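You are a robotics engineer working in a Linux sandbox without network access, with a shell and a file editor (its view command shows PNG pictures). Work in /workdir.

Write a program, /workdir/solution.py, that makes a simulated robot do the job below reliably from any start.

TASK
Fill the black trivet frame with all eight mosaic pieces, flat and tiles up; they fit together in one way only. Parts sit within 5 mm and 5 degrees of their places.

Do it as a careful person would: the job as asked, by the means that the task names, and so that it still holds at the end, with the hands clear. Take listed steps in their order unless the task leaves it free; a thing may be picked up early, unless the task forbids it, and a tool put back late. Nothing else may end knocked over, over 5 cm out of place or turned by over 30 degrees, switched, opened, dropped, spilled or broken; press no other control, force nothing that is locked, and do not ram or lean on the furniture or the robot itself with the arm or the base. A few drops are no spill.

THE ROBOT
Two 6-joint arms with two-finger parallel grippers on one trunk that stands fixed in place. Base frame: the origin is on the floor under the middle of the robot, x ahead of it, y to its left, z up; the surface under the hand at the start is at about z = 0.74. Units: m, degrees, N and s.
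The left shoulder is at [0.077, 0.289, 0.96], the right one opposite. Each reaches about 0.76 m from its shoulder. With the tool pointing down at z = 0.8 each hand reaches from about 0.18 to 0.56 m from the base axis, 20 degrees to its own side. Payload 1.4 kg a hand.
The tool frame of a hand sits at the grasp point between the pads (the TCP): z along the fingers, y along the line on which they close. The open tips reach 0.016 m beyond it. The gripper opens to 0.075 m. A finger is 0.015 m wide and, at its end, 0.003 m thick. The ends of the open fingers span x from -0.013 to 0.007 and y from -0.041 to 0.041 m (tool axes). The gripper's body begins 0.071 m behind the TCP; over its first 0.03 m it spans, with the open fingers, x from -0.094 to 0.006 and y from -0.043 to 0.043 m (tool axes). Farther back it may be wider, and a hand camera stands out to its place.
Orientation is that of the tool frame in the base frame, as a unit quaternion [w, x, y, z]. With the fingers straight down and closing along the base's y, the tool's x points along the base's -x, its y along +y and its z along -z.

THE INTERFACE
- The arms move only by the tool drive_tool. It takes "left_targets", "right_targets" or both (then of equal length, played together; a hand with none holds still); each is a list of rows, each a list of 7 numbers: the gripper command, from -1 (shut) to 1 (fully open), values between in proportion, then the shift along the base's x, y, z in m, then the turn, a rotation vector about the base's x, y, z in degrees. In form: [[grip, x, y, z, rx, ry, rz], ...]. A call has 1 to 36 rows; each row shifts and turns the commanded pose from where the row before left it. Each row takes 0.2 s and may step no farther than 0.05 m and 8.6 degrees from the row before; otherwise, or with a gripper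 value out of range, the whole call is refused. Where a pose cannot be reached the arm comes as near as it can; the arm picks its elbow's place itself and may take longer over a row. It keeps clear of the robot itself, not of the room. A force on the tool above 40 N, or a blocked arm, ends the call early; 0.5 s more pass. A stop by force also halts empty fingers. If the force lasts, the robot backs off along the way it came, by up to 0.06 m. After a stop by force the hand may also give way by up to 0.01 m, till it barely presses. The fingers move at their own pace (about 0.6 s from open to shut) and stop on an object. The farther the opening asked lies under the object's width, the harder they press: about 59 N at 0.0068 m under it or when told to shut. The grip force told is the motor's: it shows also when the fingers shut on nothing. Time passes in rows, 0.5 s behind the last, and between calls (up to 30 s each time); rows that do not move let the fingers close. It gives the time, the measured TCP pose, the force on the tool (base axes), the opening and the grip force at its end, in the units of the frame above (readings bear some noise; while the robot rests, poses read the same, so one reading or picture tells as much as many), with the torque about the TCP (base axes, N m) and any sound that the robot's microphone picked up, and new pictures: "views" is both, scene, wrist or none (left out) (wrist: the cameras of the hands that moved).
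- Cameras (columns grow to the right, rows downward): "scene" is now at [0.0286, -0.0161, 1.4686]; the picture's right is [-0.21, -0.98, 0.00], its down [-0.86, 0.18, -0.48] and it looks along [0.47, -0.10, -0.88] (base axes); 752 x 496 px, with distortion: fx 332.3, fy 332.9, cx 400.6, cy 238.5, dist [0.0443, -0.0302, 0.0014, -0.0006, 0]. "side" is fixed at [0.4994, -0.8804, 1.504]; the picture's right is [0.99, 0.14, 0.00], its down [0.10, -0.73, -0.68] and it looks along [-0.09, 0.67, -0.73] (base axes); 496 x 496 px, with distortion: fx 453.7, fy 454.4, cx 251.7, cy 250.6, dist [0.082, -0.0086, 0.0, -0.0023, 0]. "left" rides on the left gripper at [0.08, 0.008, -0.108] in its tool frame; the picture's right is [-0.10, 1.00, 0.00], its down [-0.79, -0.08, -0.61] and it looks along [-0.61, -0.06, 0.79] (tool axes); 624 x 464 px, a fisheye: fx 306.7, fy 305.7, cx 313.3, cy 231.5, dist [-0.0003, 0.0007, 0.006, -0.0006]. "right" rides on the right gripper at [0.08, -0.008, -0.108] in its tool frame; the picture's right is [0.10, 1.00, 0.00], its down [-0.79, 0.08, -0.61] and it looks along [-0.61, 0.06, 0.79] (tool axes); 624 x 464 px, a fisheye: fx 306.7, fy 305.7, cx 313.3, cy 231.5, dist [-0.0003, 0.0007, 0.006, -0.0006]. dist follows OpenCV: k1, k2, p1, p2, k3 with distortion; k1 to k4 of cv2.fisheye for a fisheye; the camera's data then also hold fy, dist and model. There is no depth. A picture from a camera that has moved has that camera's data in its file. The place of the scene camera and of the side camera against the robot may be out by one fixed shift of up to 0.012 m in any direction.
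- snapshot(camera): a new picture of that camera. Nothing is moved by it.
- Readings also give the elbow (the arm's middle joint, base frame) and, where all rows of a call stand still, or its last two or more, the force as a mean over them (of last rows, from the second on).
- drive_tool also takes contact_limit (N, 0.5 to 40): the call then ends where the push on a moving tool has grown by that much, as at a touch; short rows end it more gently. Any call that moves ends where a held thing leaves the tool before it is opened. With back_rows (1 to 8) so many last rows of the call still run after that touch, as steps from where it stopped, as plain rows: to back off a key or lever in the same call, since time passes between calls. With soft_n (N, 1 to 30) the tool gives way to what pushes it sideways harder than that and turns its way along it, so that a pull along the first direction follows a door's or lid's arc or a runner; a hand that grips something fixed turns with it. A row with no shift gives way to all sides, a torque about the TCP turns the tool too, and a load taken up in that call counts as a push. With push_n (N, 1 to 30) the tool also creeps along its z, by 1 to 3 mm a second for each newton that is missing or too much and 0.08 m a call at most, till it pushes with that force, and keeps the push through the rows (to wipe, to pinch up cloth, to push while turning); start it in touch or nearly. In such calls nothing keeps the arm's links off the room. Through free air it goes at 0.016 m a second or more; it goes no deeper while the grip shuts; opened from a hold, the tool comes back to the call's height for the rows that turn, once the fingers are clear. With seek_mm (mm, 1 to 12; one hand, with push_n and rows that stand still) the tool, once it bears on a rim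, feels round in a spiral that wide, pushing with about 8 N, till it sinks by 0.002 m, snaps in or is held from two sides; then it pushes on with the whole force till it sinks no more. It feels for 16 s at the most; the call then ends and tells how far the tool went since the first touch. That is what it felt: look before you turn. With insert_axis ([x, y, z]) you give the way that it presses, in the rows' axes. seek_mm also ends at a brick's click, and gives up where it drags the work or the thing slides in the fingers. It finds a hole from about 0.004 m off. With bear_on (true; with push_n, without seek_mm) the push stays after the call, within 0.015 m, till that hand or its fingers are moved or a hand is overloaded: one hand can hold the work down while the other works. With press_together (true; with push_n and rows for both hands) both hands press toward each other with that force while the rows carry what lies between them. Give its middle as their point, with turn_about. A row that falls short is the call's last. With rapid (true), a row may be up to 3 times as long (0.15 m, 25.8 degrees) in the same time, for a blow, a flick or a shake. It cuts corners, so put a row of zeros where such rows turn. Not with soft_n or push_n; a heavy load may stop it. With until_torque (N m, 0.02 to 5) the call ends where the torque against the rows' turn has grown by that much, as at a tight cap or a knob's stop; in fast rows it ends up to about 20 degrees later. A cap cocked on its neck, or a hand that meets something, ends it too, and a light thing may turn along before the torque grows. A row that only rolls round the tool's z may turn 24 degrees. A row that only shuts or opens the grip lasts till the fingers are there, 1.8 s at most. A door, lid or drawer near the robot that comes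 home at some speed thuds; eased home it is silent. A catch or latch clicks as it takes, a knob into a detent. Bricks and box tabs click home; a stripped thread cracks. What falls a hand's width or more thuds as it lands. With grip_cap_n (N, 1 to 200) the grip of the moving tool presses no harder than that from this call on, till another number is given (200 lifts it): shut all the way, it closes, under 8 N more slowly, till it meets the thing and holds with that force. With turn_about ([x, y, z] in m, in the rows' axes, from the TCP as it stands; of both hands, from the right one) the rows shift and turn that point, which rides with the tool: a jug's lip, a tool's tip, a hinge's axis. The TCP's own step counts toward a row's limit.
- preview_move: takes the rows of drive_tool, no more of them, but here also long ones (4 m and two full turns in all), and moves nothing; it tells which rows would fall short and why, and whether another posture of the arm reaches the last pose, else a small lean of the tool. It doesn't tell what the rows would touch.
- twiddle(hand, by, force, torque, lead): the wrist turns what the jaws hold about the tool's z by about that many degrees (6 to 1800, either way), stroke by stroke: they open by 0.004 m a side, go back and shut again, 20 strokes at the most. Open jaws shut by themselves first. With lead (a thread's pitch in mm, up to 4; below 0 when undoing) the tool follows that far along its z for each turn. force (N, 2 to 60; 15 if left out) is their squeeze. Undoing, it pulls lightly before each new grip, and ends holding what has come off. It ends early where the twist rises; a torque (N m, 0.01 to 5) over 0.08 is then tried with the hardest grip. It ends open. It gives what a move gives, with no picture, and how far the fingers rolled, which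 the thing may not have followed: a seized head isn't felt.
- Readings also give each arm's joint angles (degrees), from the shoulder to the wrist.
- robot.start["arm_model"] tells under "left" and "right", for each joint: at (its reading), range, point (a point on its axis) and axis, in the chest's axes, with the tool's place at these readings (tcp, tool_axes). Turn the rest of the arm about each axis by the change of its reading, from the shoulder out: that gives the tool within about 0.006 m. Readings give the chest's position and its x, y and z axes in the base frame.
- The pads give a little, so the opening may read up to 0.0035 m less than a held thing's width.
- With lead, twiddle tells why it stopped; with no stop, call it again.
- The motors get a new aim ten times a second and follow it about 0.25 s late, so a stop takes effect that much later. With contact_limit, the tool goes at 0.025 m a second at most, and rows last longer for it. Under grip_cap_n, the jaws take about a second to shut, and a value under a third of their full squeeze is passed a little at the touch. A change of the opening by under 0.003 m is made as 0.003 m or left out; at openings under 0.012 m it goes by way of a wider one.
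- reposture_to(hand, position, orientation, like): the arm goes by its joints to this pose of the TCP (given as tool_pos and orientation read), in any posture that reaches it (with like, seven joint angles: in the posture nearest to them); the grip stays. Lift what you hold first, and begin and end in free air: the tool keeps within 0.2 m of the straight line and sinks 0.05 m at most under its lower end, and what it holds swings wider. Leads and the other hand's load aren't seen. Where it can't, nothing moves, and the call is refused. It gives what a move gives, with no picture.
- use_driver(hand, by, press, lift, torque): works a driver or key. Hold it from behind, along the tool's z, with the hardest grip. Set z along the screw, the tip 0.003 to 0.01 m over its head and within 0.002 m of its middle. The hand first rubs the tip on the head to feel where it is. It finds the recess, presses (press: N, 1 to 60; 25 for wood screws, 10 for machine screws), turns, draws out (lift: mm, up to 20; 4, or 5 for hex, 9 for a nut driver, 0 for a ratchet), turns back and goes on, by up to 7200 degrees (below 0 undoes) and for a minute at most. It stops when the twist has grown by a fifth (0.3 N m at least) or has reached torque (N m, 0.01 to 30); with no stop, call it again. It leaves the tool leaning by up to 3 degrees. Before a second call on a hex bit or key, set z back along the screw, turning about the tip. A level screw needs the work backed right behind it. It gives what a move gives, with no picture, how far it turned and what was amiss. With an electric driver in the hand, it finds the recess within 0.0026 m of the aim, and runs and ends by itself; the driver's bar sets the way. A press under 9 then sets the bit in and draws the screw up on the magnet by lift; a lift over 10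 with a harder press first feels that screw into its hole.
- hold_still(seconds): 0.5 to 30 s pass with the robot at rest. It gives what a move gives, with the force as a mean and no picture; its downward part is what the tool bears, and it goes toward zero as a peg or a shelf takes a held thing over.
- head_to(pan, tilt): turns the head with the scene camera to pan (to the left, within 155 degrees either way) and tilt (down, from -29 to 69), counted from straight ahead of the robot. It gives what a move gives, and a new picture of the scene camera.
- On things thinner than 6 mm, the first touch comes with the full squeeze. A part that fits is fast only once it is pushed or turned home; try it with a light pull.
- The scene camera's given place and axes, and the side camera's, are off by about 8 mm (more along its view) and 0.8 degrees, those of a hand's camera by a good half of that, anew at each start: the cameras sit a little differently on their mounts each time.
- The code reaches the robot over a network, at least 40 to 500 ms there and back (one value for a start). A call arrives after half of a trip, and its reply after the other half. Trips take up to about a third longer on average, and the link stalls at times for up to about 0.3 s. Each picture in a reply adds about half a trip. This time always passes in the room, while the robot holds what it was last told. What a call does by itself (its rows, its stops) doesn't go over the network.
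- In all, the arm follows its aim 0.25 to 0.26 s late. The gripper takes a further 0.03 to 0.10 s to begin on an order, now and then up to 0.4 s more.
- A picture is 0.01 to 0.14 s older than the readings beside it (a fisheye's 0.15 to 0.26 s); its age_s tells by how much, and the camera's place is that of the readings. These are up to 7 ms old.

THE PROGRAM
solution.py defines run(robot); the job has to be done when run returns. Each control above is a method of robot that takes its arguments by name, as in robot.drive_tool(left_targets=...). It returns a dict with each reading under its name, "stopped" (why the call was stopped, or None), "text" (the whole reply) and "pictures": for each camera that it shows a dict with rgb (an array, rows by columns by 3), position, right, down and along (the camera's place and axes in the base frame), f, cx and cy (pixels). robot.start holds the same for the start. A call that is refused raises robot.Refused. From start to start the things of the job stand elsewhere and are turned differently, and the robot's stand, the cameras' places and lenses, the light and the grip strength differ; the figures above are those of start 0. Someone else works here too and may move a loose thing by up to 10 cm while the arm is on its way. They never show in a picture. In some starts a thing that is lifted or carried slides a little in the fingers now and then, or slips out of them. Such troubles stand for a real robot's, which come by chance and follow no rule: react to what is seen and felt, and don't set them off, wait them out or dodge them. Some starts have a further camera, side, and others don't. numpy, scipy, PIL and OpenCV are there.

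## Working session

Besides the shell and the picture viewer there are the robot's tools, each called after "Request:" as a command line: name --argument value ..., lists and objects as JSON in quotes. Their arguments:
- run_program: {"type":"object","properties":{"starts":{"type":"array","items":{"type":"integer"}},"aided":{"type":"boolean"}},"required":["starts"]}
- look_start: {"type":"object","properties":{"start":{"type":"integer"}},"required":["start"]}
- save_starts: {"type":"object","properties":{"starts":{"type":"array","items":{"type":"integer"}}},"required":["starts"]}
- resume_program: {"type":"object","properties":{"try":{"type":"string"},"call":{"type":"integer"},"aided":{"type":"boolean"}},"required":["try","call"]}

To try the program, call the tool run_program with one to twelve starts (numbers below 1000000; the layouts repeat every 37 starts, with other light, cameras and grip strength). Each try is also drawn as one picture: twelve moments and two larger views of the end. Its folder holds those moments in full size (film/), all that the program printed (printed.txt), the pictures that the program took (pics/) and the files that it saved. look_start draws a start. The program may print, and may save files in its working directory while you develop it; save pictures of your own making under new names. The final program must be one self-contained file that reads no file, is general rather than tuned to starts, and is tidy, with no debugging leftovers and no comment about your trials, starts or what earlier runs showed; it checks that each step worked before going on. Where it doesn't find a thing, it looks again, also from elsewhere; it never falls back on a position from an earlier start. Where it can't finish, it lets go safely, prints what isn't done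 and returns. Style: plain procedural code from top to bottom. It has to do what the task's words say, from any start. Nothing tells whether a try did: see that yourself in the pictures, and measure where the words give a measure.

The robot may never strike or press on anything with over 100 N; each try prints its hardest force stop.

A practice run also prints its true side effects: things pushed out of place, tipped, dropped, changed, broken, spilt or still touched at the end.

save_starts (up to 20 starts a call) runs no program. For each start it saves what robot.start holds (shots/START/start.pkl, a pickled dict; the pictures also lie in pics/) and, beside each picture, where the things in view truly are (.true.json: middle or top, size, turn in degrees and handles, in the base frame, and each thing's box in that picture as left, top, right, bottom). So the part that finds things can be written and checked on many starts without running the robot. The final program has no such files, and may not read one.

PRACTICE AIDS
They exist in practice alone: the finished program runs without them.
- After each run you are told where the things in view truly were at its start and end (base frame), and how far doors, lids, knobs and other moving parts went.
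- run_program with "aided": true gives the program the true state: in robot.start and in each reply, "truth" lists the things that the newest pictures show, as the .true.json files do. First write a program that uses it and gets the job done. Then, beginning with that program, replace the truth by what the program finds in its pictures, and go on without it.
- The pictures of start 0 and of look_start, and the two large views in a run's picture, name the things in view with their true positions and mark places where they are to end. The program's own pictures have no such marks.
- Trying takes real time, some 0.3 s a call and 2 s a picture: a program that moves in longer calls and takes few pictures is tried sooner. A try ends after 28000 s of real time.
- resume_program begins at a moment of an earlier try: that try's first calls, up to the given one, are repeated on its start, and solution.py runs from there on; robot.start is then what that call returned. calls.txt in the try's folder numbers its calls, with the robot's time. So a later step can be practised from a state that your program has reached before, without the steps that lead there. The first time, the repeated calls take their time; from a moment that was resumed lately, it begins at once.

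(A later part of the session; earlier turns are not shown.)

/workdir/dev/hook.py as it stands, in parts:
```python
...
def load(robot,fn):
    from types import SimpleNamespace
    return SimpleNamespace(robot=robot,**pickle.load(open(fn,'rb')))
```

```bash
cd /workdir; cat dev/plan.py; cat dev/act.py; cat dev/hook.py; cat dev/dbg.py; cat dev/tr.py; cat solution.py; cat dev/mont.py
```

```text
from arm import *
# ---------------------------------------------------------------- choosing grips and routes

ORDER = ["white", "green", "teal", "orange", "grey", "yellow", "red", "blue"]
GRIP_DEPTH = 0.007
LEANS = np.radians([5, 15, 22, 28, 34, 40])
FINGER = np.array([[x, y * thick, z] for z, back, thick in ((0.016, -0.0034, 0.0033), (0.008, -0.011, 0.0046),
                                                            (0.0, -0.018, 0.006), (-0.012, -0.03, 0.0085))
                   for x in (0.0056, (0.0056 + back) / 2, back) for y in (0, 1)])
GROUND_STEP = 0.005
RELAY_COST = 2.5


def grips_of(name):
    """Ways to hold a piece: the tool's poses in the piece's frame, the widths gripped, and how awkward each is."""
    cells, grips = CELLS[name], []
    for quarter, (ahead, across) in enumerate(zip(AXES, PITCH * np.roll(AXES, -1, 0))):
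        runs = [(c + (n - 1) / 2 * across, n) for c in cells for n in (1, 2)
                if has_cell(name, c + (n - 1) * across) and not has_cell(name, c - across)
                and not has_cell(name, c + n * across)]
        runs += [((a + b) / 2, n) for a, n in runs for b, m in runs
                 if n == m and np.linalg.norm(b - a - PITCH * ahead) < 0.001]
        for middle, count in runs:
            lever = np.sqrt(np.mean(((cells - middle) ** 2).sum(1)))
            for lean in LEANS:
                rotation = tool_turn(quarter * np.pi / 2, lean)
                tip = middle - ahead * (0.007 - 0.008 * lean) + UP * (PIECE_H - GRIP_DEPTH)
                awkward = (lever / 0.035) ** 2 + abs((cells.mean(0) - middle) @ ahead) / 0.03
                grips.append((pose(tip - rotation @ TIP, rotation), count * PITCH - 0.001,
                              awkward + (np.degrees(lean) - 12) ** 2 / 250))
    return tuple(np.array(column) for column in zip(*grips))


GRIPS = {n: grips_of(n) for n in PIECES}


def finger_points(*openings):
    one = np.concatenate([FINGER + [0, opening / 2, 0] for opening in openings])
    return np.r_[one, one * [1, -1, 1]]


def clearance(points, things):
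    """How far the nearest of these points stays from the things."""
    least = 1.0
    for name, place in things.items():
        middles, halves = boxes_of(name)
        outside = np.abs(apply(inverse(place), points)[:, None] - middles) - halves
        least = min(least, outside.max(-1).min())
    return least


def headroom(points, things):
    """How far these points can sink before one of them meets a thing or the table."""
    least = (points[:, 2] - TABLE_Z).min()
    for name, place in things.items():
        middles, halves = boxes_of(name)
        outside = np.abs(apply(inverse(place), points)[:, None] - middles)[..., :2] - halves[:, :2]
        above = outside.max(-1).min(-1) < 0.002
        if above.any():
            least = min(least, apply(inverse(place), points[above])[:, 2].min() - 2 * halves[0, 2])
    return least


def others_than(job, name):
    return {n: t for n, t in job.things.items() if n != name}


def seat_of(frame, name):
    return frame @ pose(HOME[name] + UP * FLOOR_H)


def reach_cost(arm, tools):
    """How awkward these true tool poses are for the arm; infinite where it cannot take them."""
    tools = as_read(arm, tools)
    margin = leeway(arm, tools)
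    roll = np.degrees(wrap(heading(tools) - bearing(arm, tools)))
    cramped = ramp(np.linalg.norm((tools[..., :3, 3] - 0.24 * tools[..., :3, 2] - arm.axis)[..., :2], axis=-1), 0.24, 0.14)
    return np.where(margin > 0.004, (roll / 90) ** 2 + 5 * ramp(margin, 0.03, 0.004) ** 2 + 6 * cramped ** 2, np.inf)


def seating_costs(arm, name, frame):
    """For each grip, how awkward it is to seat the piece with it."""
    grips, _, awkward = GRIPS[name]
    return reach_cost(arm, seat_of(frame, name) @ grips) + awkward


def choose_quarter(job):
    """Turns the map's frame by the quarter that puts the pieces' seats best within reach."""
    frames = [job.things["frame"] @ flat([0, 0, 0], q * np.pi / 2) for q in range(4)]
    costs = [sum(min(50, *(seating_costs(arm, n, frame).min() for arm in job.arms.values())) for n in PIECES)
             for frame in frames]
    arm = min(job.arms.values(), key=lambda a: distance_from(a, frames[0]))
    costs = [c + 2 * abs(outward(arm, pose(f[:3, 3], DOWN)) @ f[:3, 1]) for c, f in zip(costs, frames)]
    LOG("quarter", np.round(costs, 1))
    job.things["frame"] = frames[int(np.argmin(costs))]


def free_spots(job, name):
    """Poses on the bare table where the piece could be set down for a new grip, and what speaks against each."""
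    points = np.array([[x, y, TABLE_Z] for x in np.arange(0.24, 0.56, 0.02) for y in np.arange(-0.56, 0.4, 0.02)])
    radius = np.linalg.norm(CELLS[name], axis=1).max() + 0.018
    room = sample(job.ground, (points[:, 1::-1] - job.ground_origin[::-1]) / GROUND_STEP) - 0.012
    for other, place in others_than(job, name).items():
        middles, halves = boxes_of(other)
        if other == "frame":
            middles, halves = np.zeros((1, 3)), np.full((1, 3), FRAME_HALF)
        outside = np.maximum(np.abs(apply(inverse(place), points)[:, None] - middles) - halves, 0)[..., :2]
        room = np.minimum(room, np.linalg.norm(outside, axis=-1).min(1) - (0 if other in job.checked else 0.008))
    room -= radius
    spots = [(flat(p, yaw), 3 * ramp(r, 0.04, 0.005) ** 2 + 8 * ramp(p[0], 0.44, 0.6) ** 2)
             for p, r in zip(points, room) if r > 0.005 for yaw in np.radians(np.arange(0, 360, 30))]
    return tuple(np.array(column) for column in zip(*spots)) if spots else (np.zeros((0, 4, 4)), np.zeros(0))


def routes(job, name):
    """For each hand and grip, the cost of getting the held piece to its seat, and the spot to set it down on first
    (None if it can be seated at once)."""
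    grips, _, awkward = GRIPS[name]
    spots, against = free_spots(job, name)
    direct = {h: seating_costs(arm, name, job.things["frame"]) + job.shunned[name, h] for h, arm in job.arms.items()}
    if not len(spots):
        return {h: (direct[h], [None] * len(grips)) for h in HANDS}
    at_spots = {h: reach_cost(arm, spots[:, None] @ grips) + 0.2 * awkward for h, arm in job.arms.items()}
    onward = direct
    for _ in range(2):
        worth = np.minimum(*((at_spots[h] + onward[h]).min(1) for h in HANDS)) + against + RELAY_COST
        by_spot = {h: at_spots[h] + worth[:, None] for h in HANDS}
        onward = {h: np.minimum(direct[h], by_spot[h].min(0)) for h in HANDS}
    return {h: (onward[h], [None if d <= o else spots[i] for d, o, i in zip(direct[h], onward[h], by_spot[h].argmin(0))])
            for h in HANDS}


def plan(job, name, hands=HANDS):
    """The hand and grip to take the piece with, or None if there is none."""
    grips, widths, awkward = GRIPS[name]
    tools, others, onward = job.things[name] @ grips, others_than(job, name), routes(job, name)
    room = np.array([clearance(apply(t, finger_points(w, w + 0.014)), others) for t, w in zip(tools, widths)])
    tight = np.where(room > 0.001, 4 * ramp(room, 0.008, 0.001) ** 2, np.inf)
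    costs = np.array([reach_cost(job.arms[h], tools) + tight + 0.2 * awkward + job.shunned[name, h] + onward[h][0]
                      for h in hands])
    row, grip = np.unravel_index(costs.argmin(), costs.shape)
    if np.isinf(costs[row, grip]):
        return None
    LOG("plan", name, hands[row], grip, "lean %d" % np.degrees(LEANS[grip % len(LEANS)]), "cost %.1f" % costs[row, grip],
        "direct" if onward[hands[row]][1][grip] is None else onward[hands[row]][1][grip][:2, 3])
    return SimpleNamespace(arm=job.arms[hands[row]], grip=grip, spot=onward[hands[row]][1][grip])
from plan import *
# ---------------------------------------------------------------- taking and setting down

CARRY_H = 0.034


def travel(job, arm, goal, look=False):
    """Takes the hand to a commanded pose, keeping it above the things on the way."""
    def high(tool):
        lowest = (tool @ arm.hold)[2, 3] + 0.026 if arm.held else apply(tool, TIP)[2]
        return drawn_in(arm, raised(tool, max(0, TABLE_Z + 0.06 - lowest)), 0.003)
    stops = [arm.command, high(arm.command), high(goal), goal]
    poses = [p for a, b in zip(stops, stops[1:]) if np.abs(gap(a, b)).max() > 1e-4 for p in path(arm, a, b, 0.04)]
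    return follow(job, arm, poses or [goal], look)


def arrive(job, arm, goal, look=True):
    """Comes to a commanded pose always from the same side, so that the joints' friction and play repeat."""
    way = bearing(arm, goal)
    out = np.array([np.cos(way), np.sin(way), 0])
    back = nudged(goal, np.r_[0.014 * UP, 0, 0, 0])
    back = pose(arm.axis) @ flat([0, 0, 0], -0.012) @ pose(-arm.axis) @ back
    back = nudged(back, np.r_[0, 0, 0, 0.04 * back[:3, 2]])
    wrist = apply(back, WRIST_IN_TOOL)
    back = pose(wrist) @ pose([0, 0, 0], turn(-0.02 * out)) @ pose(-wrist) @ back
    return follow(job, arm, path(arm, arm.command, back, 0.03) + [back] + path(arm, back, goal, 0.006), look)
import sys,os,pickle,numpy as np,cv2
from dbg import draw
np.set_printoptions(precision=2,suppress=True,linewidth=220)
class Wrap:
    def __init__(s,robot):
        s._r=robot; s.start=robot.start; s.Refused=robot.Refused; s.n=0; s.log=[]; s.last=robot.start
    def __getattr__(s,k):
        f=getattr(s._r,k)
        def g(**kw):
            r=f(**kw); s.n+=1
            if r.get('stopped') or 'out of reach' in r['text']: print('   !call',s.n,k,r.get('stopped'),[l for l in r['text'].split('\n') if 'out of reach' in l])
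            s.log.append((k,kw,{a:({c:{x:y for x,y in p.items() if x!='rgb'} for c,p in b.items()} if a=='pictures' else b) for a,b in r.items()}))
            s.last=r
            return r
        return g
def install(mod,robot,images=True):
    w=Wrap(robot); os.makedirs('dbg',exist_ok=True)
    def LOG(*a,view=None):
        print('[%d]'%w.n,*a)
        if view is not None and images: cv2.imwrite('dbg/%04d.jpg'%w.n,draw(view,mod.DEBUG,s=1.6),[1,85])
    mod.LOG=LOG
    return w
def save(job,tag):
    d={k:v for k,v in vars(job).items() if k!='robot'}
    pickle.dump(d,open(f'state_{tag}.pkl','wb')); print('saved',tag,'at call',job.robot.n)
def load(robot,fn):
    from types import SimpleNamespace
    return SimpleNamespace(robot=robot,**pickle.load(open(fn,'rb')))
from vis import *
def tool_of(r,h):
    q=r[h+'_orientation']; return pose(r[h+'_tool_pos'],Rotation.from_quat([q[1],q[2],q[3],q[0]]).as_matrix())
def draw(view,debug,s=2.4,gamma=.75):
    im=cv2.resize((255*(view['rgb'][...,::-1]/255.)**gamma).astype(np.uint8),None,fx=s,fy=s,interpolation=cv2.INTER_CUBIC)
    cl=cv2.resize(view['clear'],None,fx=s,fy=s); e=cv2.Canny((cl*255).astype(np.uint8),50,100); im[e>0]=(255,128,0)
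    for n,(px,nr,of,st,kd,*_) in debug.items():
        for p,k,o in zip(px,kd,agreement(of,st)):
            q=((p+.5)*s-.5); c=(0,255,0) if o>.5 else (0,0,255)
            if k==LESSER: continue
            cv2.circle(im,tuple((q*16).astype(int)),16,c,-1,cv2.LINE_AA,4)
    return im
import json,pickle
from vis import *
ORDER=['frame','yellow','white','blue','teal','grey','green','orange','red']
def parse(ths):
    """truth list -> dict name->pose (only when all 9 are listed) + leaflet"""
    ps=[t for t in ths if t['name'] in('trivet frame','mosaic piece')]
    if len(ps)!=9: return None
    return {n:flat([*t['centre'][:2],t['centre'][2]-t['size'][2]/2],np.radians(t['yaw'])) for n,t in zip(ORDER,ps)}
def layout(i):
    import cam
    ths=cam.truth(i)
    best=None
    for c in('scene','side'):
        try: l=json.load(open(f'/workdir/shots/{i}/pics/000_{c}.true.json'))['things']
        except FileNotFoundError: continue
        p=parse(l)
        if p: return p,[t for t in ths if 'leaflet' in t['name']]
    return None,None
import sys; sys.path.insert(0,'/workdir/dev')
import arm as A, hook, pickle
from act import *
U=np.array([1e3,1e3,1e3,57.3,57.3,57.3])
def run(robot):
    robot=hook.install(A,robot)
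    job=hook.load(robot,'/workdir/runs/007_start9/state_teal.pkl'); a=job.arms['right']
    base=raised(a.command,.03); move(job,a,base)
    rng=np.random.default_rng(0)
    R=turn(UP*bearing(a,base))
    loc=lambda g:(g.reshape(2,3)@R).ravel()*U
    def rep(tag,v): v=np.array(v); print(tag,'mean',v.mean(0),'sd',v.std(0))
    for mode in('arrive','arrive+relax','slow','plain','dither'):
        at=[];dr=[];dr2=[]
        for k in range(8):
            goal=nudged(base,np.r_[rng.uniform(-.002,.002,3),0,0,0])
            if mode.startswith('arrive'): arrive(job,a,goal,False)
            elif mode=='slow':
                back=nudged(goal,np.r_[R@[0,-.006,.01],0,0,.03]); move(job,a,back); move(job,a,goal,pace=.0015)
            elif mode=='plain':
                move(job,a,nudged(goal,np.r_[rng.uniform(-.005,.005,2),.01,0,0,0])); move(job,a,goal,pace=.006)
            else:
                ps=[nudged(goal,np.r_[R@[0,.004*s,.01*(1-i/8)],0,0,.015*s]) for i,s in enumerate((1,1,-.8,-.8,.55,.55,-.35,-.35,0))]
                move(job,a,ps[0]); follow(job,a,ps[1:])
            at.append(loc(gap(a.read,goal))); r0=a.read
            c=a.command
            if 'relax' in mode:
                g=loc(gap(a.read,a.command))/U; g[[0,2,4]]=0; c=nudged(c,(g.reshape(2,3)@R.T).ravel())
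            follow(job,a,[c]*3); dr2.append(loc(gap(a.read,r0)))
            move(job,a,raised(c,-.008),pace=.004,contact_limit=5); dr.append(loc(gap(a.read,r0)))
        rep(mode+' at',at); rep('   rest',dr2); rep('   drift',dr); rep('   total',np.array(at)+dr)
import cv2,sys,numpy as np
def mont(files,cols,out,scale=1.0):
    ims=[cv2.imread(f) for f in files]
    ims=[cv2.resize(i,None,fx=scale,fy=scale,interpolation=cv2.INTER_AREA) for i in ims]
    h=max(i.shape[0] for i in ims); w=max(i.shape[1] for i in ims)
    rows=(len(ims)+cols-1)//cols
    M=np.zeros((rows*h,cols*w,3),np.uint8)
    for k,i in enumerate(ims):
        cv2.putText(i,files[k][-34:],(3,12),0,0.4,(0,255,255),1)
        M[k//cols*h:k//cols*h+i.shape[0],k%cols*w:k%cols*w+i.shape[1]]=i
    cv2.imwrite(out,M)
if __name__=='__main__':
    mont(sys.argv[4:],int(sys.argv[2]),sys.argv[1],float(sys.argv[3]))
```

View /workdir/start0/pics/000_scene.png

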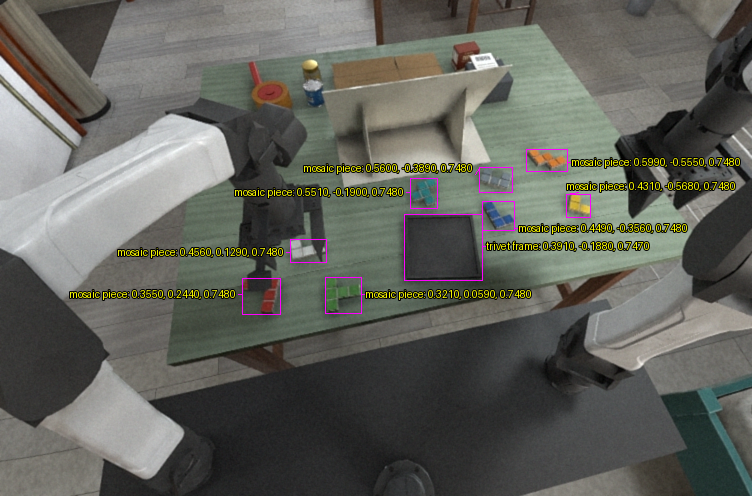

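```bash
cd /workdir; cat dev/t3.py | head -60; cat dev/cam.py; ls runs; ls runs/007_start9 | head -30; cat runs/007_start9/printed.txt | cut -c1-200 | head -60
```

```text
import vis
from dbg import *
import pickle,time
np.set_printoptions(precision=2,suppress=True,linewidth=200)
names=['frame','yellow','white','blue','teal','grey','green','orange','red']
L=pickle.load(open('../runs/004_start0/log.pkl','rb'));L2=pickle.load(open('../runs/005_start0/log.pkl','rb'))
things={n:flat([*t['centre'][:2],.74],np.radians(t['yaw'])) for n,t in zip(names,L[0][1]['truth'])}
FLAT=np.array([.02,.02,1e-5,1e-4,1e-4,.2])
V=[]
CS=np.array([1e-5,1e-5,.02,.1,.1,1e-5])
for r in [L[k][1] for k in(1,2,3,10,30,31,32,34)]+[L2[k][1] for k in(1,10,11,12,13,14,15,21)]:
    p=r['pictures']['right'];C0=camera_pose(p);T=tool_of(r,'right');mount=inverse(T)@C0
    v=make_view(p,gripper_mask(p,mount,r['right_width']));C=nudged(T,np.array([-.005,0,.007,.025,-.043,0]))@mount
    near=[n for n in names if np.linalg.norm(things[n][:2,3]-T[:2,3])<.25]
    th={n:match(v,C,n,things[n],.02,np.radians(np.arange(-8,9,2)),.002) for n in near}
    th={n:t[1] for n,t in th.items() if t[0]>.4}
    C,th,q=fit(v,C,th,{'camera':CS,**{n:FLAT for n in th}},ranges=(.008,.006,.004,.003,.002,.002,.0015))
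    V.append([v,C,th])
def cost(show=False):
    c=0;res={0:[],1:[],2:[],3:[]}
    for e in V:
        v,C,th=e;d={}
        C,th,q=fit(v,C,th,{'camera':CS,**{n:FLAT for n in th}},ranges=(.002,.002,.002),debug=d)
        for n,(px,nr,f,idx,sc,kinds) in d.items():
            c+=np.log1p((np.nan_to_num(f,nan=3)/.5)**2).sum()-0.45*len(f)
            for k in range(3): res[k]+=list((f/sc*1000)[kinds==k])
        if show: print({n:'%d %.2f'%a for n,a in q.items()})
    return c,[ (np.nanmedian(res[k]).round(3),np.nanmedian(np.abs(res[k])).round(3)) for k in range(3)]
print(cost(True))
for nm,vals in [('TILE_HALF',[.011,.01125,.0115,.01175]),('FRAME_HALF',[.086,.0863,.0866,.087]),('POCKET_HALF',[.0782,.0785,.079,.0795,.08]),('FRAME_H',[.013,.014,.015,.016]),('PIECE_H',[.015,.016,.017]),('PITCH',[])]:
    best=None
    for x in vals:
        setattr(vis,nm,x);c=cost();print(nm,x,round(c[0]),np.ravel(c[1]))
        if best is None or c[0]<best[0]: best=(c[0],x)
    if best: setattr(vis,nm,best[1])
for key,vals in [('f',[-3,-1.5,0,1.5,3]),('cx',[-3,0,3]),('cy',[-3,0,3])]:
    for x in vals:
        for e in V:
            e[0][key]+=x
            if key=='f': e[0]['fy']+=x
        c=cost();print(key,x,round(c[0]))
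        for e in V:
            e[0][key]-=x
            if key=='f': e[0]['fy']-=x
import numpy as np, cv2, pickle, json
def cam_R(p): return np.stack([np.array(p['right']),np.array(p['down']),np.array(p['along'])],1)
def proj_c(p,X):
    X=np.asarray(X,float); d=p['dist']
    if p['model']=='fisheye':
        r=np.hypot(X[...,0],X[...,1])+1e-12; th=np.arctan2(r,X[...,2]); t2=th*th
        s=th*(1+t2*(d[0]+t2*(d[1]+t2*(d[2]+t2*d[3]))))/r
        x=X[...,0]*s;y=X[...,1]*s
    else:
        a=X[...,0]/X[...,2];b=X[...,1]/X[...,2];r2=a*a+b*b
        k=1+r2*(d[0]+r2*(d[1]+r2*d[4]))
        x=a*k+2*d[2]*a*b+d[3]*(r2+2*a*a); y=b*k+d[2]*(r2+2*b*b)+2*d[3]*a*b
    return np.stack([p['f']*x+p['cx'],p['fy']*y+p['cy']],-1)
def proj(p,X): return proj_c(p,(np.asarray(X)-np.array(p['position']))@cam_R(p))
def top(p,x0,x1,y0,y1,z,res):
    xs=np.arange(x1,x0,-res);ys=np.arange(y1,y0,-res)
    X,Y=np.meshgrid(xs,ys,indexing='ij')
    uv=proj(p,np.stack([X,Y,np.full_like(X,z)],-1)).astype(np.float32)
    return cv2.remap(p['rgb'],uv[...,0],uv[...,1],cv2.INTER_CUBIC)
def load(i): return pickle.load(open(f'/workdir/shots/{i}/start.pkl','rb'))
def truth(i):
    th={}
    for c in load(i)['pictures']:
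        for t in json.load(open(f'/workdir/shots/{i}/pics/000_{c}.true.json'))['things']:
            th[tuple(t['centre'])]=t
    return list(th.values())
003_start11
004_start0
005_start0
006_start9
007_start9
008_start9
009_start9
010_start9
calls.txt
dbg
film
film.png
log.pkl
pics
printed.txt
solution.py
state_grey.pkl
state_teal.pkl
[0] mount left [2.6 3.5 3.5] 0.8918918918918919
[0] mount right [-10.7  -1.4   3.4] 0.8783783783783784
[3] survey frame [(np.float64(0.87), [0.524, -0.132]), (np.float64(0.18), [0.17, -0.083])]
[3] survey red [(np.float64(0.87), [0.483, 0.042]), (np.float64(0.1), [0.258, 0.277])]
[3] survey yellow [(np.float64(0.81), [0.368, -0.275]), (np.float64(0.21), [0.266, 0.354])]
[3] survey orange [(np.float64(0.74), [0.427, -0.51]), (np.float64(0.2), [0.255, -0.515])]
[3] survey blue [(np.float64(0.86), [0.628, -0.449])]
[3] survey teal [(np.float64(0.87), [0.338, -0.078])]
[3] survey green [(np.float64(0.87), [0.615, 0.205])]
[3] survey grey [(np.float64(0.87), [0.486, -0.35]), (np.float64(0.16), [0.625, -0.428])]
[3] survey white [(np.float64(0.87), [0.482, 0.174]), (np.float64(0.59), [0.668, 0.011])]
grey 0 2.03021181581069 0.024999999999999998 [-0.02 -0.03  0.02] [ 0.26  0.   -0.97]
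[4] look {'frame': '30/1.00', 'orange': '80/0.99', 'blue': '24/1.00', 'grey': '80/0.86'}
['frame', 'orange', 'blue', 'grey']
[5] look {'frame': '30/0.87', 'orange': '80/1.00', 'blue': '23/1.00', 'grey': '67/0.79'}
off [-1.48  0.75 -4.1  -0.78  1.75 -0.89]
[6] look {'frame': '24/0.96', 'orange': '73/0.99', 'grey': '60/0.70'}
at grasp [-0.31  1.3   0.17  0.1  -0.63  0.69]
width 0.0241 50.2
[7] held grey (50, 0.84) [-0.6  1.2  0.6 -0.6  0.3 -0.6]
[7] look {'frame': '24/0.96', 'orange': '80/0.99'}
[8] held grey (51, 0.9607843137254902) [-0.   0.  -0.   0.2 -0.2  0.3]
[8] look {'frame': '33/0.88', 'orange': '80/1.00'}
hold vs plan [ 2.04  0.07 -0.87 -0.22  0.53 -0.29]
[9] held grey (50, 0.86) [ 0.6 -0.2 -0.6  0.   0.2 -0.4]
[9] look {'frame': '67/0.99'}
[10] held grey (48, 0.8958333333333334) [ 0.2 -0.1 -0.2 -0.2  0.2 -0.2]
[10] look {'frame': '66/0.98'}
   ERR [-0.84 -1.57  1.32  0.08  0.25 -0.43] off [ 0.93  0.54 -3.45 -1.09  1.21 -1.8 ]
[11] held grey (49, 0.8775510204081632) [-0.2  0.2  0.2 -0.2 -0.3 -0.2]
[11] look {'frame': '67/0.99'}
   ERR [-0.41  0.22 -2.42 -0.09 -0.11  0.59] off [ 1.35  0.39 -1.27 -0.92  1.05 -2.15]
[12] held grey (49, 0.8775510204081632) [ 0.1 -0.  -0.  -0.1  0.1 -0. ]
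[12] look {'frame': '66/1.00'}
   ERR [-0.35 -0.46  0.48  0.13  0.27 -0.17] off [ 1.95  1.04 -1.78 -0.95  0.87 -1.93]
[13] held grey (49, 0.8979591836734694) [-0.  -0.   0.   0.3  0.2  0.3]
[13] look {'frame': '64/0.98'}
   ERR [ 0.8  -0.65  1.22 -0.42 -0.06 -0.14] off [ 1.15  1.7  -3.04 -0.71  1.15 -2.16]
[14] held grey (50, 0.88) [ 0.   0.1  0.  -0.2 -0.1 -0.2]
[14] look {'frame': '66/1.00'}
   ERR [ 0.62  0.11 -2.29  0.38  0.16  0.2 ] off [ 0.43  1.31 -0.78 -0.96  0.9  -2.08]
saved grey at call 14
[15] held grey (50, 0.88) [ 0.   0.1  0.2 -0.3  0.4  0. ]
[15] look {'frame': '67/0.99'}
   DOWN 0.012 True [ 0.2   1.   14.48  0.41  0.32  0.46] [0.3, -0.9, 1.6]
[16] held grey (50, 0.92) [ 0.1 -0.1 -0.2  0.2 -0.2 -0.1]
[16] look {'frame': '66/1.00'}
   DOWN 0.005 True [-0.29  1.72  7.69  0.51  0.    0.67] [0.5, -1.5, 0.8]
   !call 17 drive_tool stopped in row 3 (right hand): the force on the tool changed by as much as was asked; the commanded pose now lies on the row's line, as far along as the tool got []
[17] held grey (50, 0.88) [-0.   0.1  0.1 -0.4  0.1 -0.2]
[17] look {'frame': '66/1.00'}
   DOWN 0.0 False [-0.29  1.85  4.07  0.74 -0.07  0.95] [0.7, 0.3, 1.4]
      T down trivet [0.173, 0.173] [0.501, -0.108, 0.747] -5.0 0 [0.74, 0.755]
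      T down mosaic [0.051, 0.051] [0.353, -0.251, 0.748] -57.0 0 [0.74, 0.756]
      T down mosaic [0.051, 0.077] [0.461, 0.195, 0.748] -170.0 0 [0.74, 0.756]
      T down mosaic [0.077, 0.051] [0.603, -0.414, 0.748] -119.0 0 [0.74, 0.756]
      T down mosaic [0.077, 0.077] [0.321, -0.056, 0.748] 5.0 0 [0.74, 0.756]
      T down mosaic [0.051, 0.077] [0.549, -0.15, 0.756] -5.0 1 [0.748, 0.765]
      T down mosaic [0.077, 0.077] [0.593, 0.225, 0.748] 159.0 0 [0.74, 0.756]
      T down mosaic [0.077, 0.077] [0.409, -0.477, 0.748] -39.0 0 [0.74, 0.756]
```

```bash
cd /workdir; cat runs/007_start9/solution.py | cut -c1-220; ls runs/007_start9/pics | head -20; sed -n 1,30p dev/t4.py | cut -c1-220; cat runs/007_start9/calls.txt | head -8 | cut -c1-200
```

```text
import sys; sys.path.insert(0,'/workdir/dev')
import arm as A, hook, pickle
from act import *
U=np.array([1e3,1e3,1e3,57.3,57.3,57.3])
def tru(job,tag):
    for t in job.reply.get('truth') or []:
        if 'mosaic' in t['name'] or 'frame' in t['name']: print('      T',tag,t['name'][:6],t['size'][:2],t['centre'],t['yaw'],t['tilt'],t['foot_top_z'])
def seat(job,name,q): return job.things['frame']@flat([0,0,FLOOR_H],q*np.pi/2)@pose(HOME[name])
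def pick(job,a,name,G,w):
    a.opening=w+0.016
    g=lambda h: as_read(a,raised(job.things[name]@G,h))
    travel(job,a,drawn_in(a,g(.07)),True); print(look(job,a,.05))
    arrive(job,a,g(.022)); look(job,a)
    off=gap(a.command,true_tool(a)); print('off',off*U)
    move(job,a,nudged(job.things[name]@G,off),True,pace=.01,contact_limit=8); look(job,a)
    print('at grasp',gap(true_tool(a),job.things[name]@G)*U)
    a.hold=inverse(true_tool(a))@job.things[name]
    set_opening(job,a,0,True); a.held=name
    print('width',a.width,job.reply[a.hand+'_finger_force'])
    look(job,a)
    move(job,a,raised(a.command,.034),True,pace=.015); look(job,a)
    print('hold vs plan',gap(G@a.hold,np.eye(4))*U)
def run(robot):
    robot=hook.install(A,robot)
    job=SimpleNamespace(robot=robot,arms={h:make_arm(robot.start,h) for h in HANDS},things={},placed=[],reply=robot.start)
    take_reply(job,robot.start)
    for a in job.arms.values(): calibrate(job,a)
    for a in job.arms.values(): park(job,a)
    survey(job)
    a=job.arms['right']
    def best(name,q):
        G,w,c=grips_of(name); c=c+reach_cost(a,job.things[name]@G)+reach_cost(a,seat(job,name,q)@G); i=c.argmin(); return c[i],G[i],w[i]
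    q=min(range(4),key=lambda q:sum(best(n,q)[0] for n in('grey','teal')))
    job.q=q
    for name in('grey','teal'):
        c,G,w=best(name,q); print(name,q,c,w,G[:3,3],G[:3,2])
        pick(job,a,name,G,w)
        want=lambda h: raised(seat(job,name,q),h)@inverse(a.hold)
        travel(job,a,as_read(a,want(.034)),True); look(job,a,.04)
        off=-error_at(a,a.read)
        for it in range(5):
            arrive(job,a,nudged(want(.021),off)); look(job,a)
            off=gap(a.command,true_tool(a))
            print('   ERR',gap(true_tool(a)@a.hold,raised(seat(job,name,q),.021))*U,'off',off*U)
        hook.save(job,name)
        if name=='teal': break
        for h in(.012,.005,.0,-.003):
            ok=move(job,a,nudged(want(h),off),True,pace=.004,contact_limit=5); look(job,a)
            print('   DOWN',h,ok,gap(true_tool(a)@a.hold,seat(job,name,q))*U,job.reply['right_ft_force'])
            if not ok: break
        tru(job,'down')
        a.held=None; job.things[name]=true_tool(a)@a.hold; job.placed.append(name)
        set_opening(job,a,w+.008)
        move(job,a,raised(a.command,.04),True,pace=.015); look(job,a,loose=[name])
        print('   SEAT',gap(job.things[name],seat(job,name,q))*U); tru(job,'after')
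    pickle.dump(robot.log,open('log.pkl','wb'))
000_left.json
000_left.png
000_right.json
000_right.png
000_scene.json
000_scene.png
000_side.json
000_side.png
004_scene.json
004_scene.png
005_right.json
005_right.png
006_right.json
006_right.png
008_right.json
008_right.png
009_right.json
009_right.png
010_right.json
010_right.png
from dbg import *
from cam import load
import pickle
np.set_printoptions(precision=1,suppress=True,linewidth=200)
G=[];Q=[]
for i in range(40):
    s=load(i)
    for h in('left','right'):
        p=s['pictures'][h];M0=inverse(tool_of(s,h))@camera_pose(p);M,q=fit_mount(p,M0,s[h+'_width'])
        G.append((apply(M0@inverse(M),FINGER_TIP)-FINGER_TIP)*1000);Q.append(q)
print(np.mean(G,0),np.std(G,0),np.abs(G).max(0),np.percentile(Q,[0,5,25,50])*100)
for f in('004','005'):
  L=pickle.load(open(f'../runs/{f}_start0/log.pkl','rb'))
  for k,(t,r) in enumerate(L):
    if 'right' in r['pictures'] and 'clock' in r and (f=='005' or k<5 or k>28):
        p=r['pictures']['right'];M0=inverse(tool_of(r,'right'))@camera_pose(p);M,q=fit_mount(p,M0,r['right_width'])
        print(r['right_width'],(apply(M0@inverse(M),FINGER_TIP)-FINGER_TIP)*1000,round(q,2),end=' | ')
1 3.9 s drive_tool
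2 7.3 s drive_tool
3 7.4 s snapshot
4 12.0 s drive_tool
5 15.0 s drive_tool
6 17.2 s drive_tool
7 18.7 s drive_tool
8 20.6 s drive_tool
```

```bash
cd /workdir; python - <<'E'
import pickle,json
s=pickle.load(open('shots/9/start.pkl','rb'))
print([k for k in s])
print(s['text'][:1500] if 'text' in s else '')
print({k:(v if k!='rgb' else v.shape) for k,v in s['pictures']['scene'].items()})
L=pickle.load(open('runs/007_start9/log.pkl','rb'))
print(type(L),len(L)); print(L[5][2]['text'][:1500])
t=L[5][2].get('truth'); print(t[:2] if t else None)
E
```

```text
['stopped', 'text', 'clock', 'left_tool_pos', 'left_orientation', 'left_ft_force', 'left_torque', 'left_width', 'left_finger_force', 'left_joint angles', 'left_elbow', 'right_tool_pos', 'right_orientation', 'right_ft_force', 'right_torque', 'right_width', 'right_finger_force', 'right_joint angles', 'right_elbow', 'chest position', 'chest axes', 'head pan, tilt', 'pictures', 'arm_model']
clock: 0.0
left_tool_pos: [0.3466, 0.192, 0.9578]
left_orientation: [0.004, 0.003, 1.0, 0.001]
left_ft_force: [-0.6, -0.4, -0.2]
left_torque: [-0.02, 0.01, 0.02]
left_width: 0.0749
left_finger_force: 0.1
left_joint angles: [18.3, 16.5, 0.0, 90.6, 72.6, 90.3, 18.0]
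left_elbow: [0.1499, 0.2698, 1.2132]
right_tool_pos: [0.2706, -0.4454, 0.9857]
right_orientation: [0.0, 0.004, 1.0, -0.005]
right_ft_force: [1.1, 0.8, 0.1]
right_torque: [-0.01, 0.03, 0.02]
right_width: 0.0749
right_finger_force: 0.1
right_joint angles: [-29.5, 4.4, 0.0, 98.8, 76.6, 90.5, -29.1]
right_elbow: [0.0951, -0.3201, 1.2229]
chest position: [0.0001, -0.0001, 0.9599]
chest axes: [[1.0, 0.0, 0.0], [0.0, 1.0, 0.0], [0.0, 0.0, 1.0]]
head pan, tilt: [-15.3, 60.7]
{'position': array([ 0.0282, -0.0202,  1.4692]), 'right': array([-0.2632, -0.9647,  0.    ]), 'down': array([-0.8411,  0.2295, -0.4897]), 'along': array([ 0.4725, -0.1289, -0.8719]), 'f': 382.2, 'cx': 400.6, 'cy': 238.5, 'fy': 382.9, 'dist': array([ 0.0443, -0.0302,  0.0014, -0.0006,  0.    ]), 'model': 'radial', 'age_s': 0.033, 'rgb': (496, 752, 3)}
<class 'list'> 30
clock: 17.2
left_tool_pos: [0.2006, 0.5405, 0.911]
left_orientation: [-0.002, -0.501, 0.866, 0.001]
left_ft_force: [-0.9, -1.4, -0.6]
left_torque: [0.02, 0.07, 0.04]
left_width: 0.0749
left_finger_force: 0.2
left_joint angles: [-59.7, 13.1, 0.0, 105.9, 61.2, 90.2, 0.5]
left_elbow: [0.0999, 0.3691, 1.2171]
right_tool_pos: [0.4359, -0.3264, 0.7624]
right_orientation: [0.11, 0.392, 0.911, -0.064]
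right_ft_force: [-0.2, 0.0, 1.9]
right_torque: [-0.01, 0.02, -0.03]
right_width: 0.0409
right_finger_force: 0.1
right_joint angles: [-3.5, 36.7, 0.0, 107.8, 26.0, 101.2, 42.1]
right_elbow: [0.237, -0.3111, 1.172]
right joints allow a turn about the tool's z of: [70.0, -170.0]
chest position: [0.0001, -0.0001, 0.9599]
chest axes: [[1.0, 0.0, 0.0], [0.0, 1.0, 0.0], [0.0, 0.0, 1.0]]
head pan, tilt: [-15.3, 60.7]
[{'name': 'trivet frame', 'centre': [0.501, -0.108, 0.747], 'size': [0.173, 0.173, 0.015], 'yaw': -5.0, 'tilt': 0, 'foot_top_z': [0.74, 0.755]}, {'name': 'mosaic piece', 'centre': [0.353, -0.251, 0.748], 'size': [0.051, 0.051, 0.016], 'yaw': -57.0, 'tilt': 0, 'foot_top_z': [0.74, 0.756]}]
```

View /workdir/runs/007_start9/pics/004_scene.png

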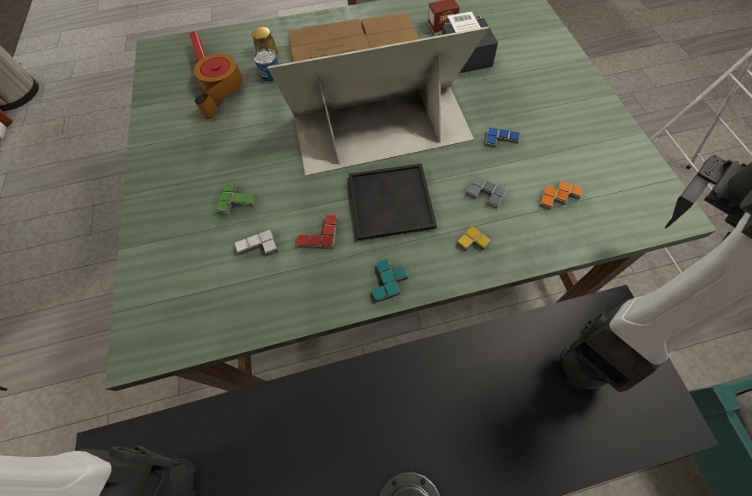

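```bash
cd /workdir/dev; python - <<'E'
import pickle,numpy as np,json
L=pickle.load(open('layouts.pkl','rb'))
print(type(L),len(L))
e=L[0] if isinstance(L,list) else L[list(L)[0]]
print(type(e), (e.keys() if hasattr(e,'keys') else [type(x) for x in e]))
P=[]
for i in range(37):
    e=L[i]
    th=e[0] if isinstance(e,tuple) else e
    P+= [t[:2,3] for n,t in th.items() if n!='frame']
P=np.array(P);print(P.min(0),P.max(0))
F=np.array([(L[i][0] if isinstance(L[i],tuple) else L[i])['frame'][:2,3] for i in range(37)]);print(F.min(0),F.max(0))
import cam
print([ (cam.load(i)['head pan, tilt'], cam.load(i)['pictures']['scene']['f']) for i in range(0,40,3)])
print(sum('side' in cam.load(i)['pictures'] for i in range(40)))
E
```

```text
<class 'dict'> 37
<class 'dict'> dict_keys(['frame', 'yellow', 'white', 'blue', 'teal', 'grey', 'green', 'orange', 'red'])
[ 0.249 -0.665] [0.752 0.401]
[ 0.328 -0.308] [ 0.617 -0.032]
[([-12.2, 61.1], 332.3), ([-3.5, 53.2], 331.0), ([-13.0, 59.9], 339.7), ([-15.3, 60.7], 382.2), ([-15.2, 56.4], 324.4), ([-14.3, 55.2], 369.8), ([-13.4, 61.5], 349.4), ([-17.6, 59.7], 385.8), ([-21.2, 58.0], 345.4), ([5.3, 61.1], 334.6), ([-9.0, 57.9], 338.3), ([-8.4, 55.6], 350.6), ([-10.3, 63.6], 346.7), ([-13.1, 57.3], 395.8)]
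40
```

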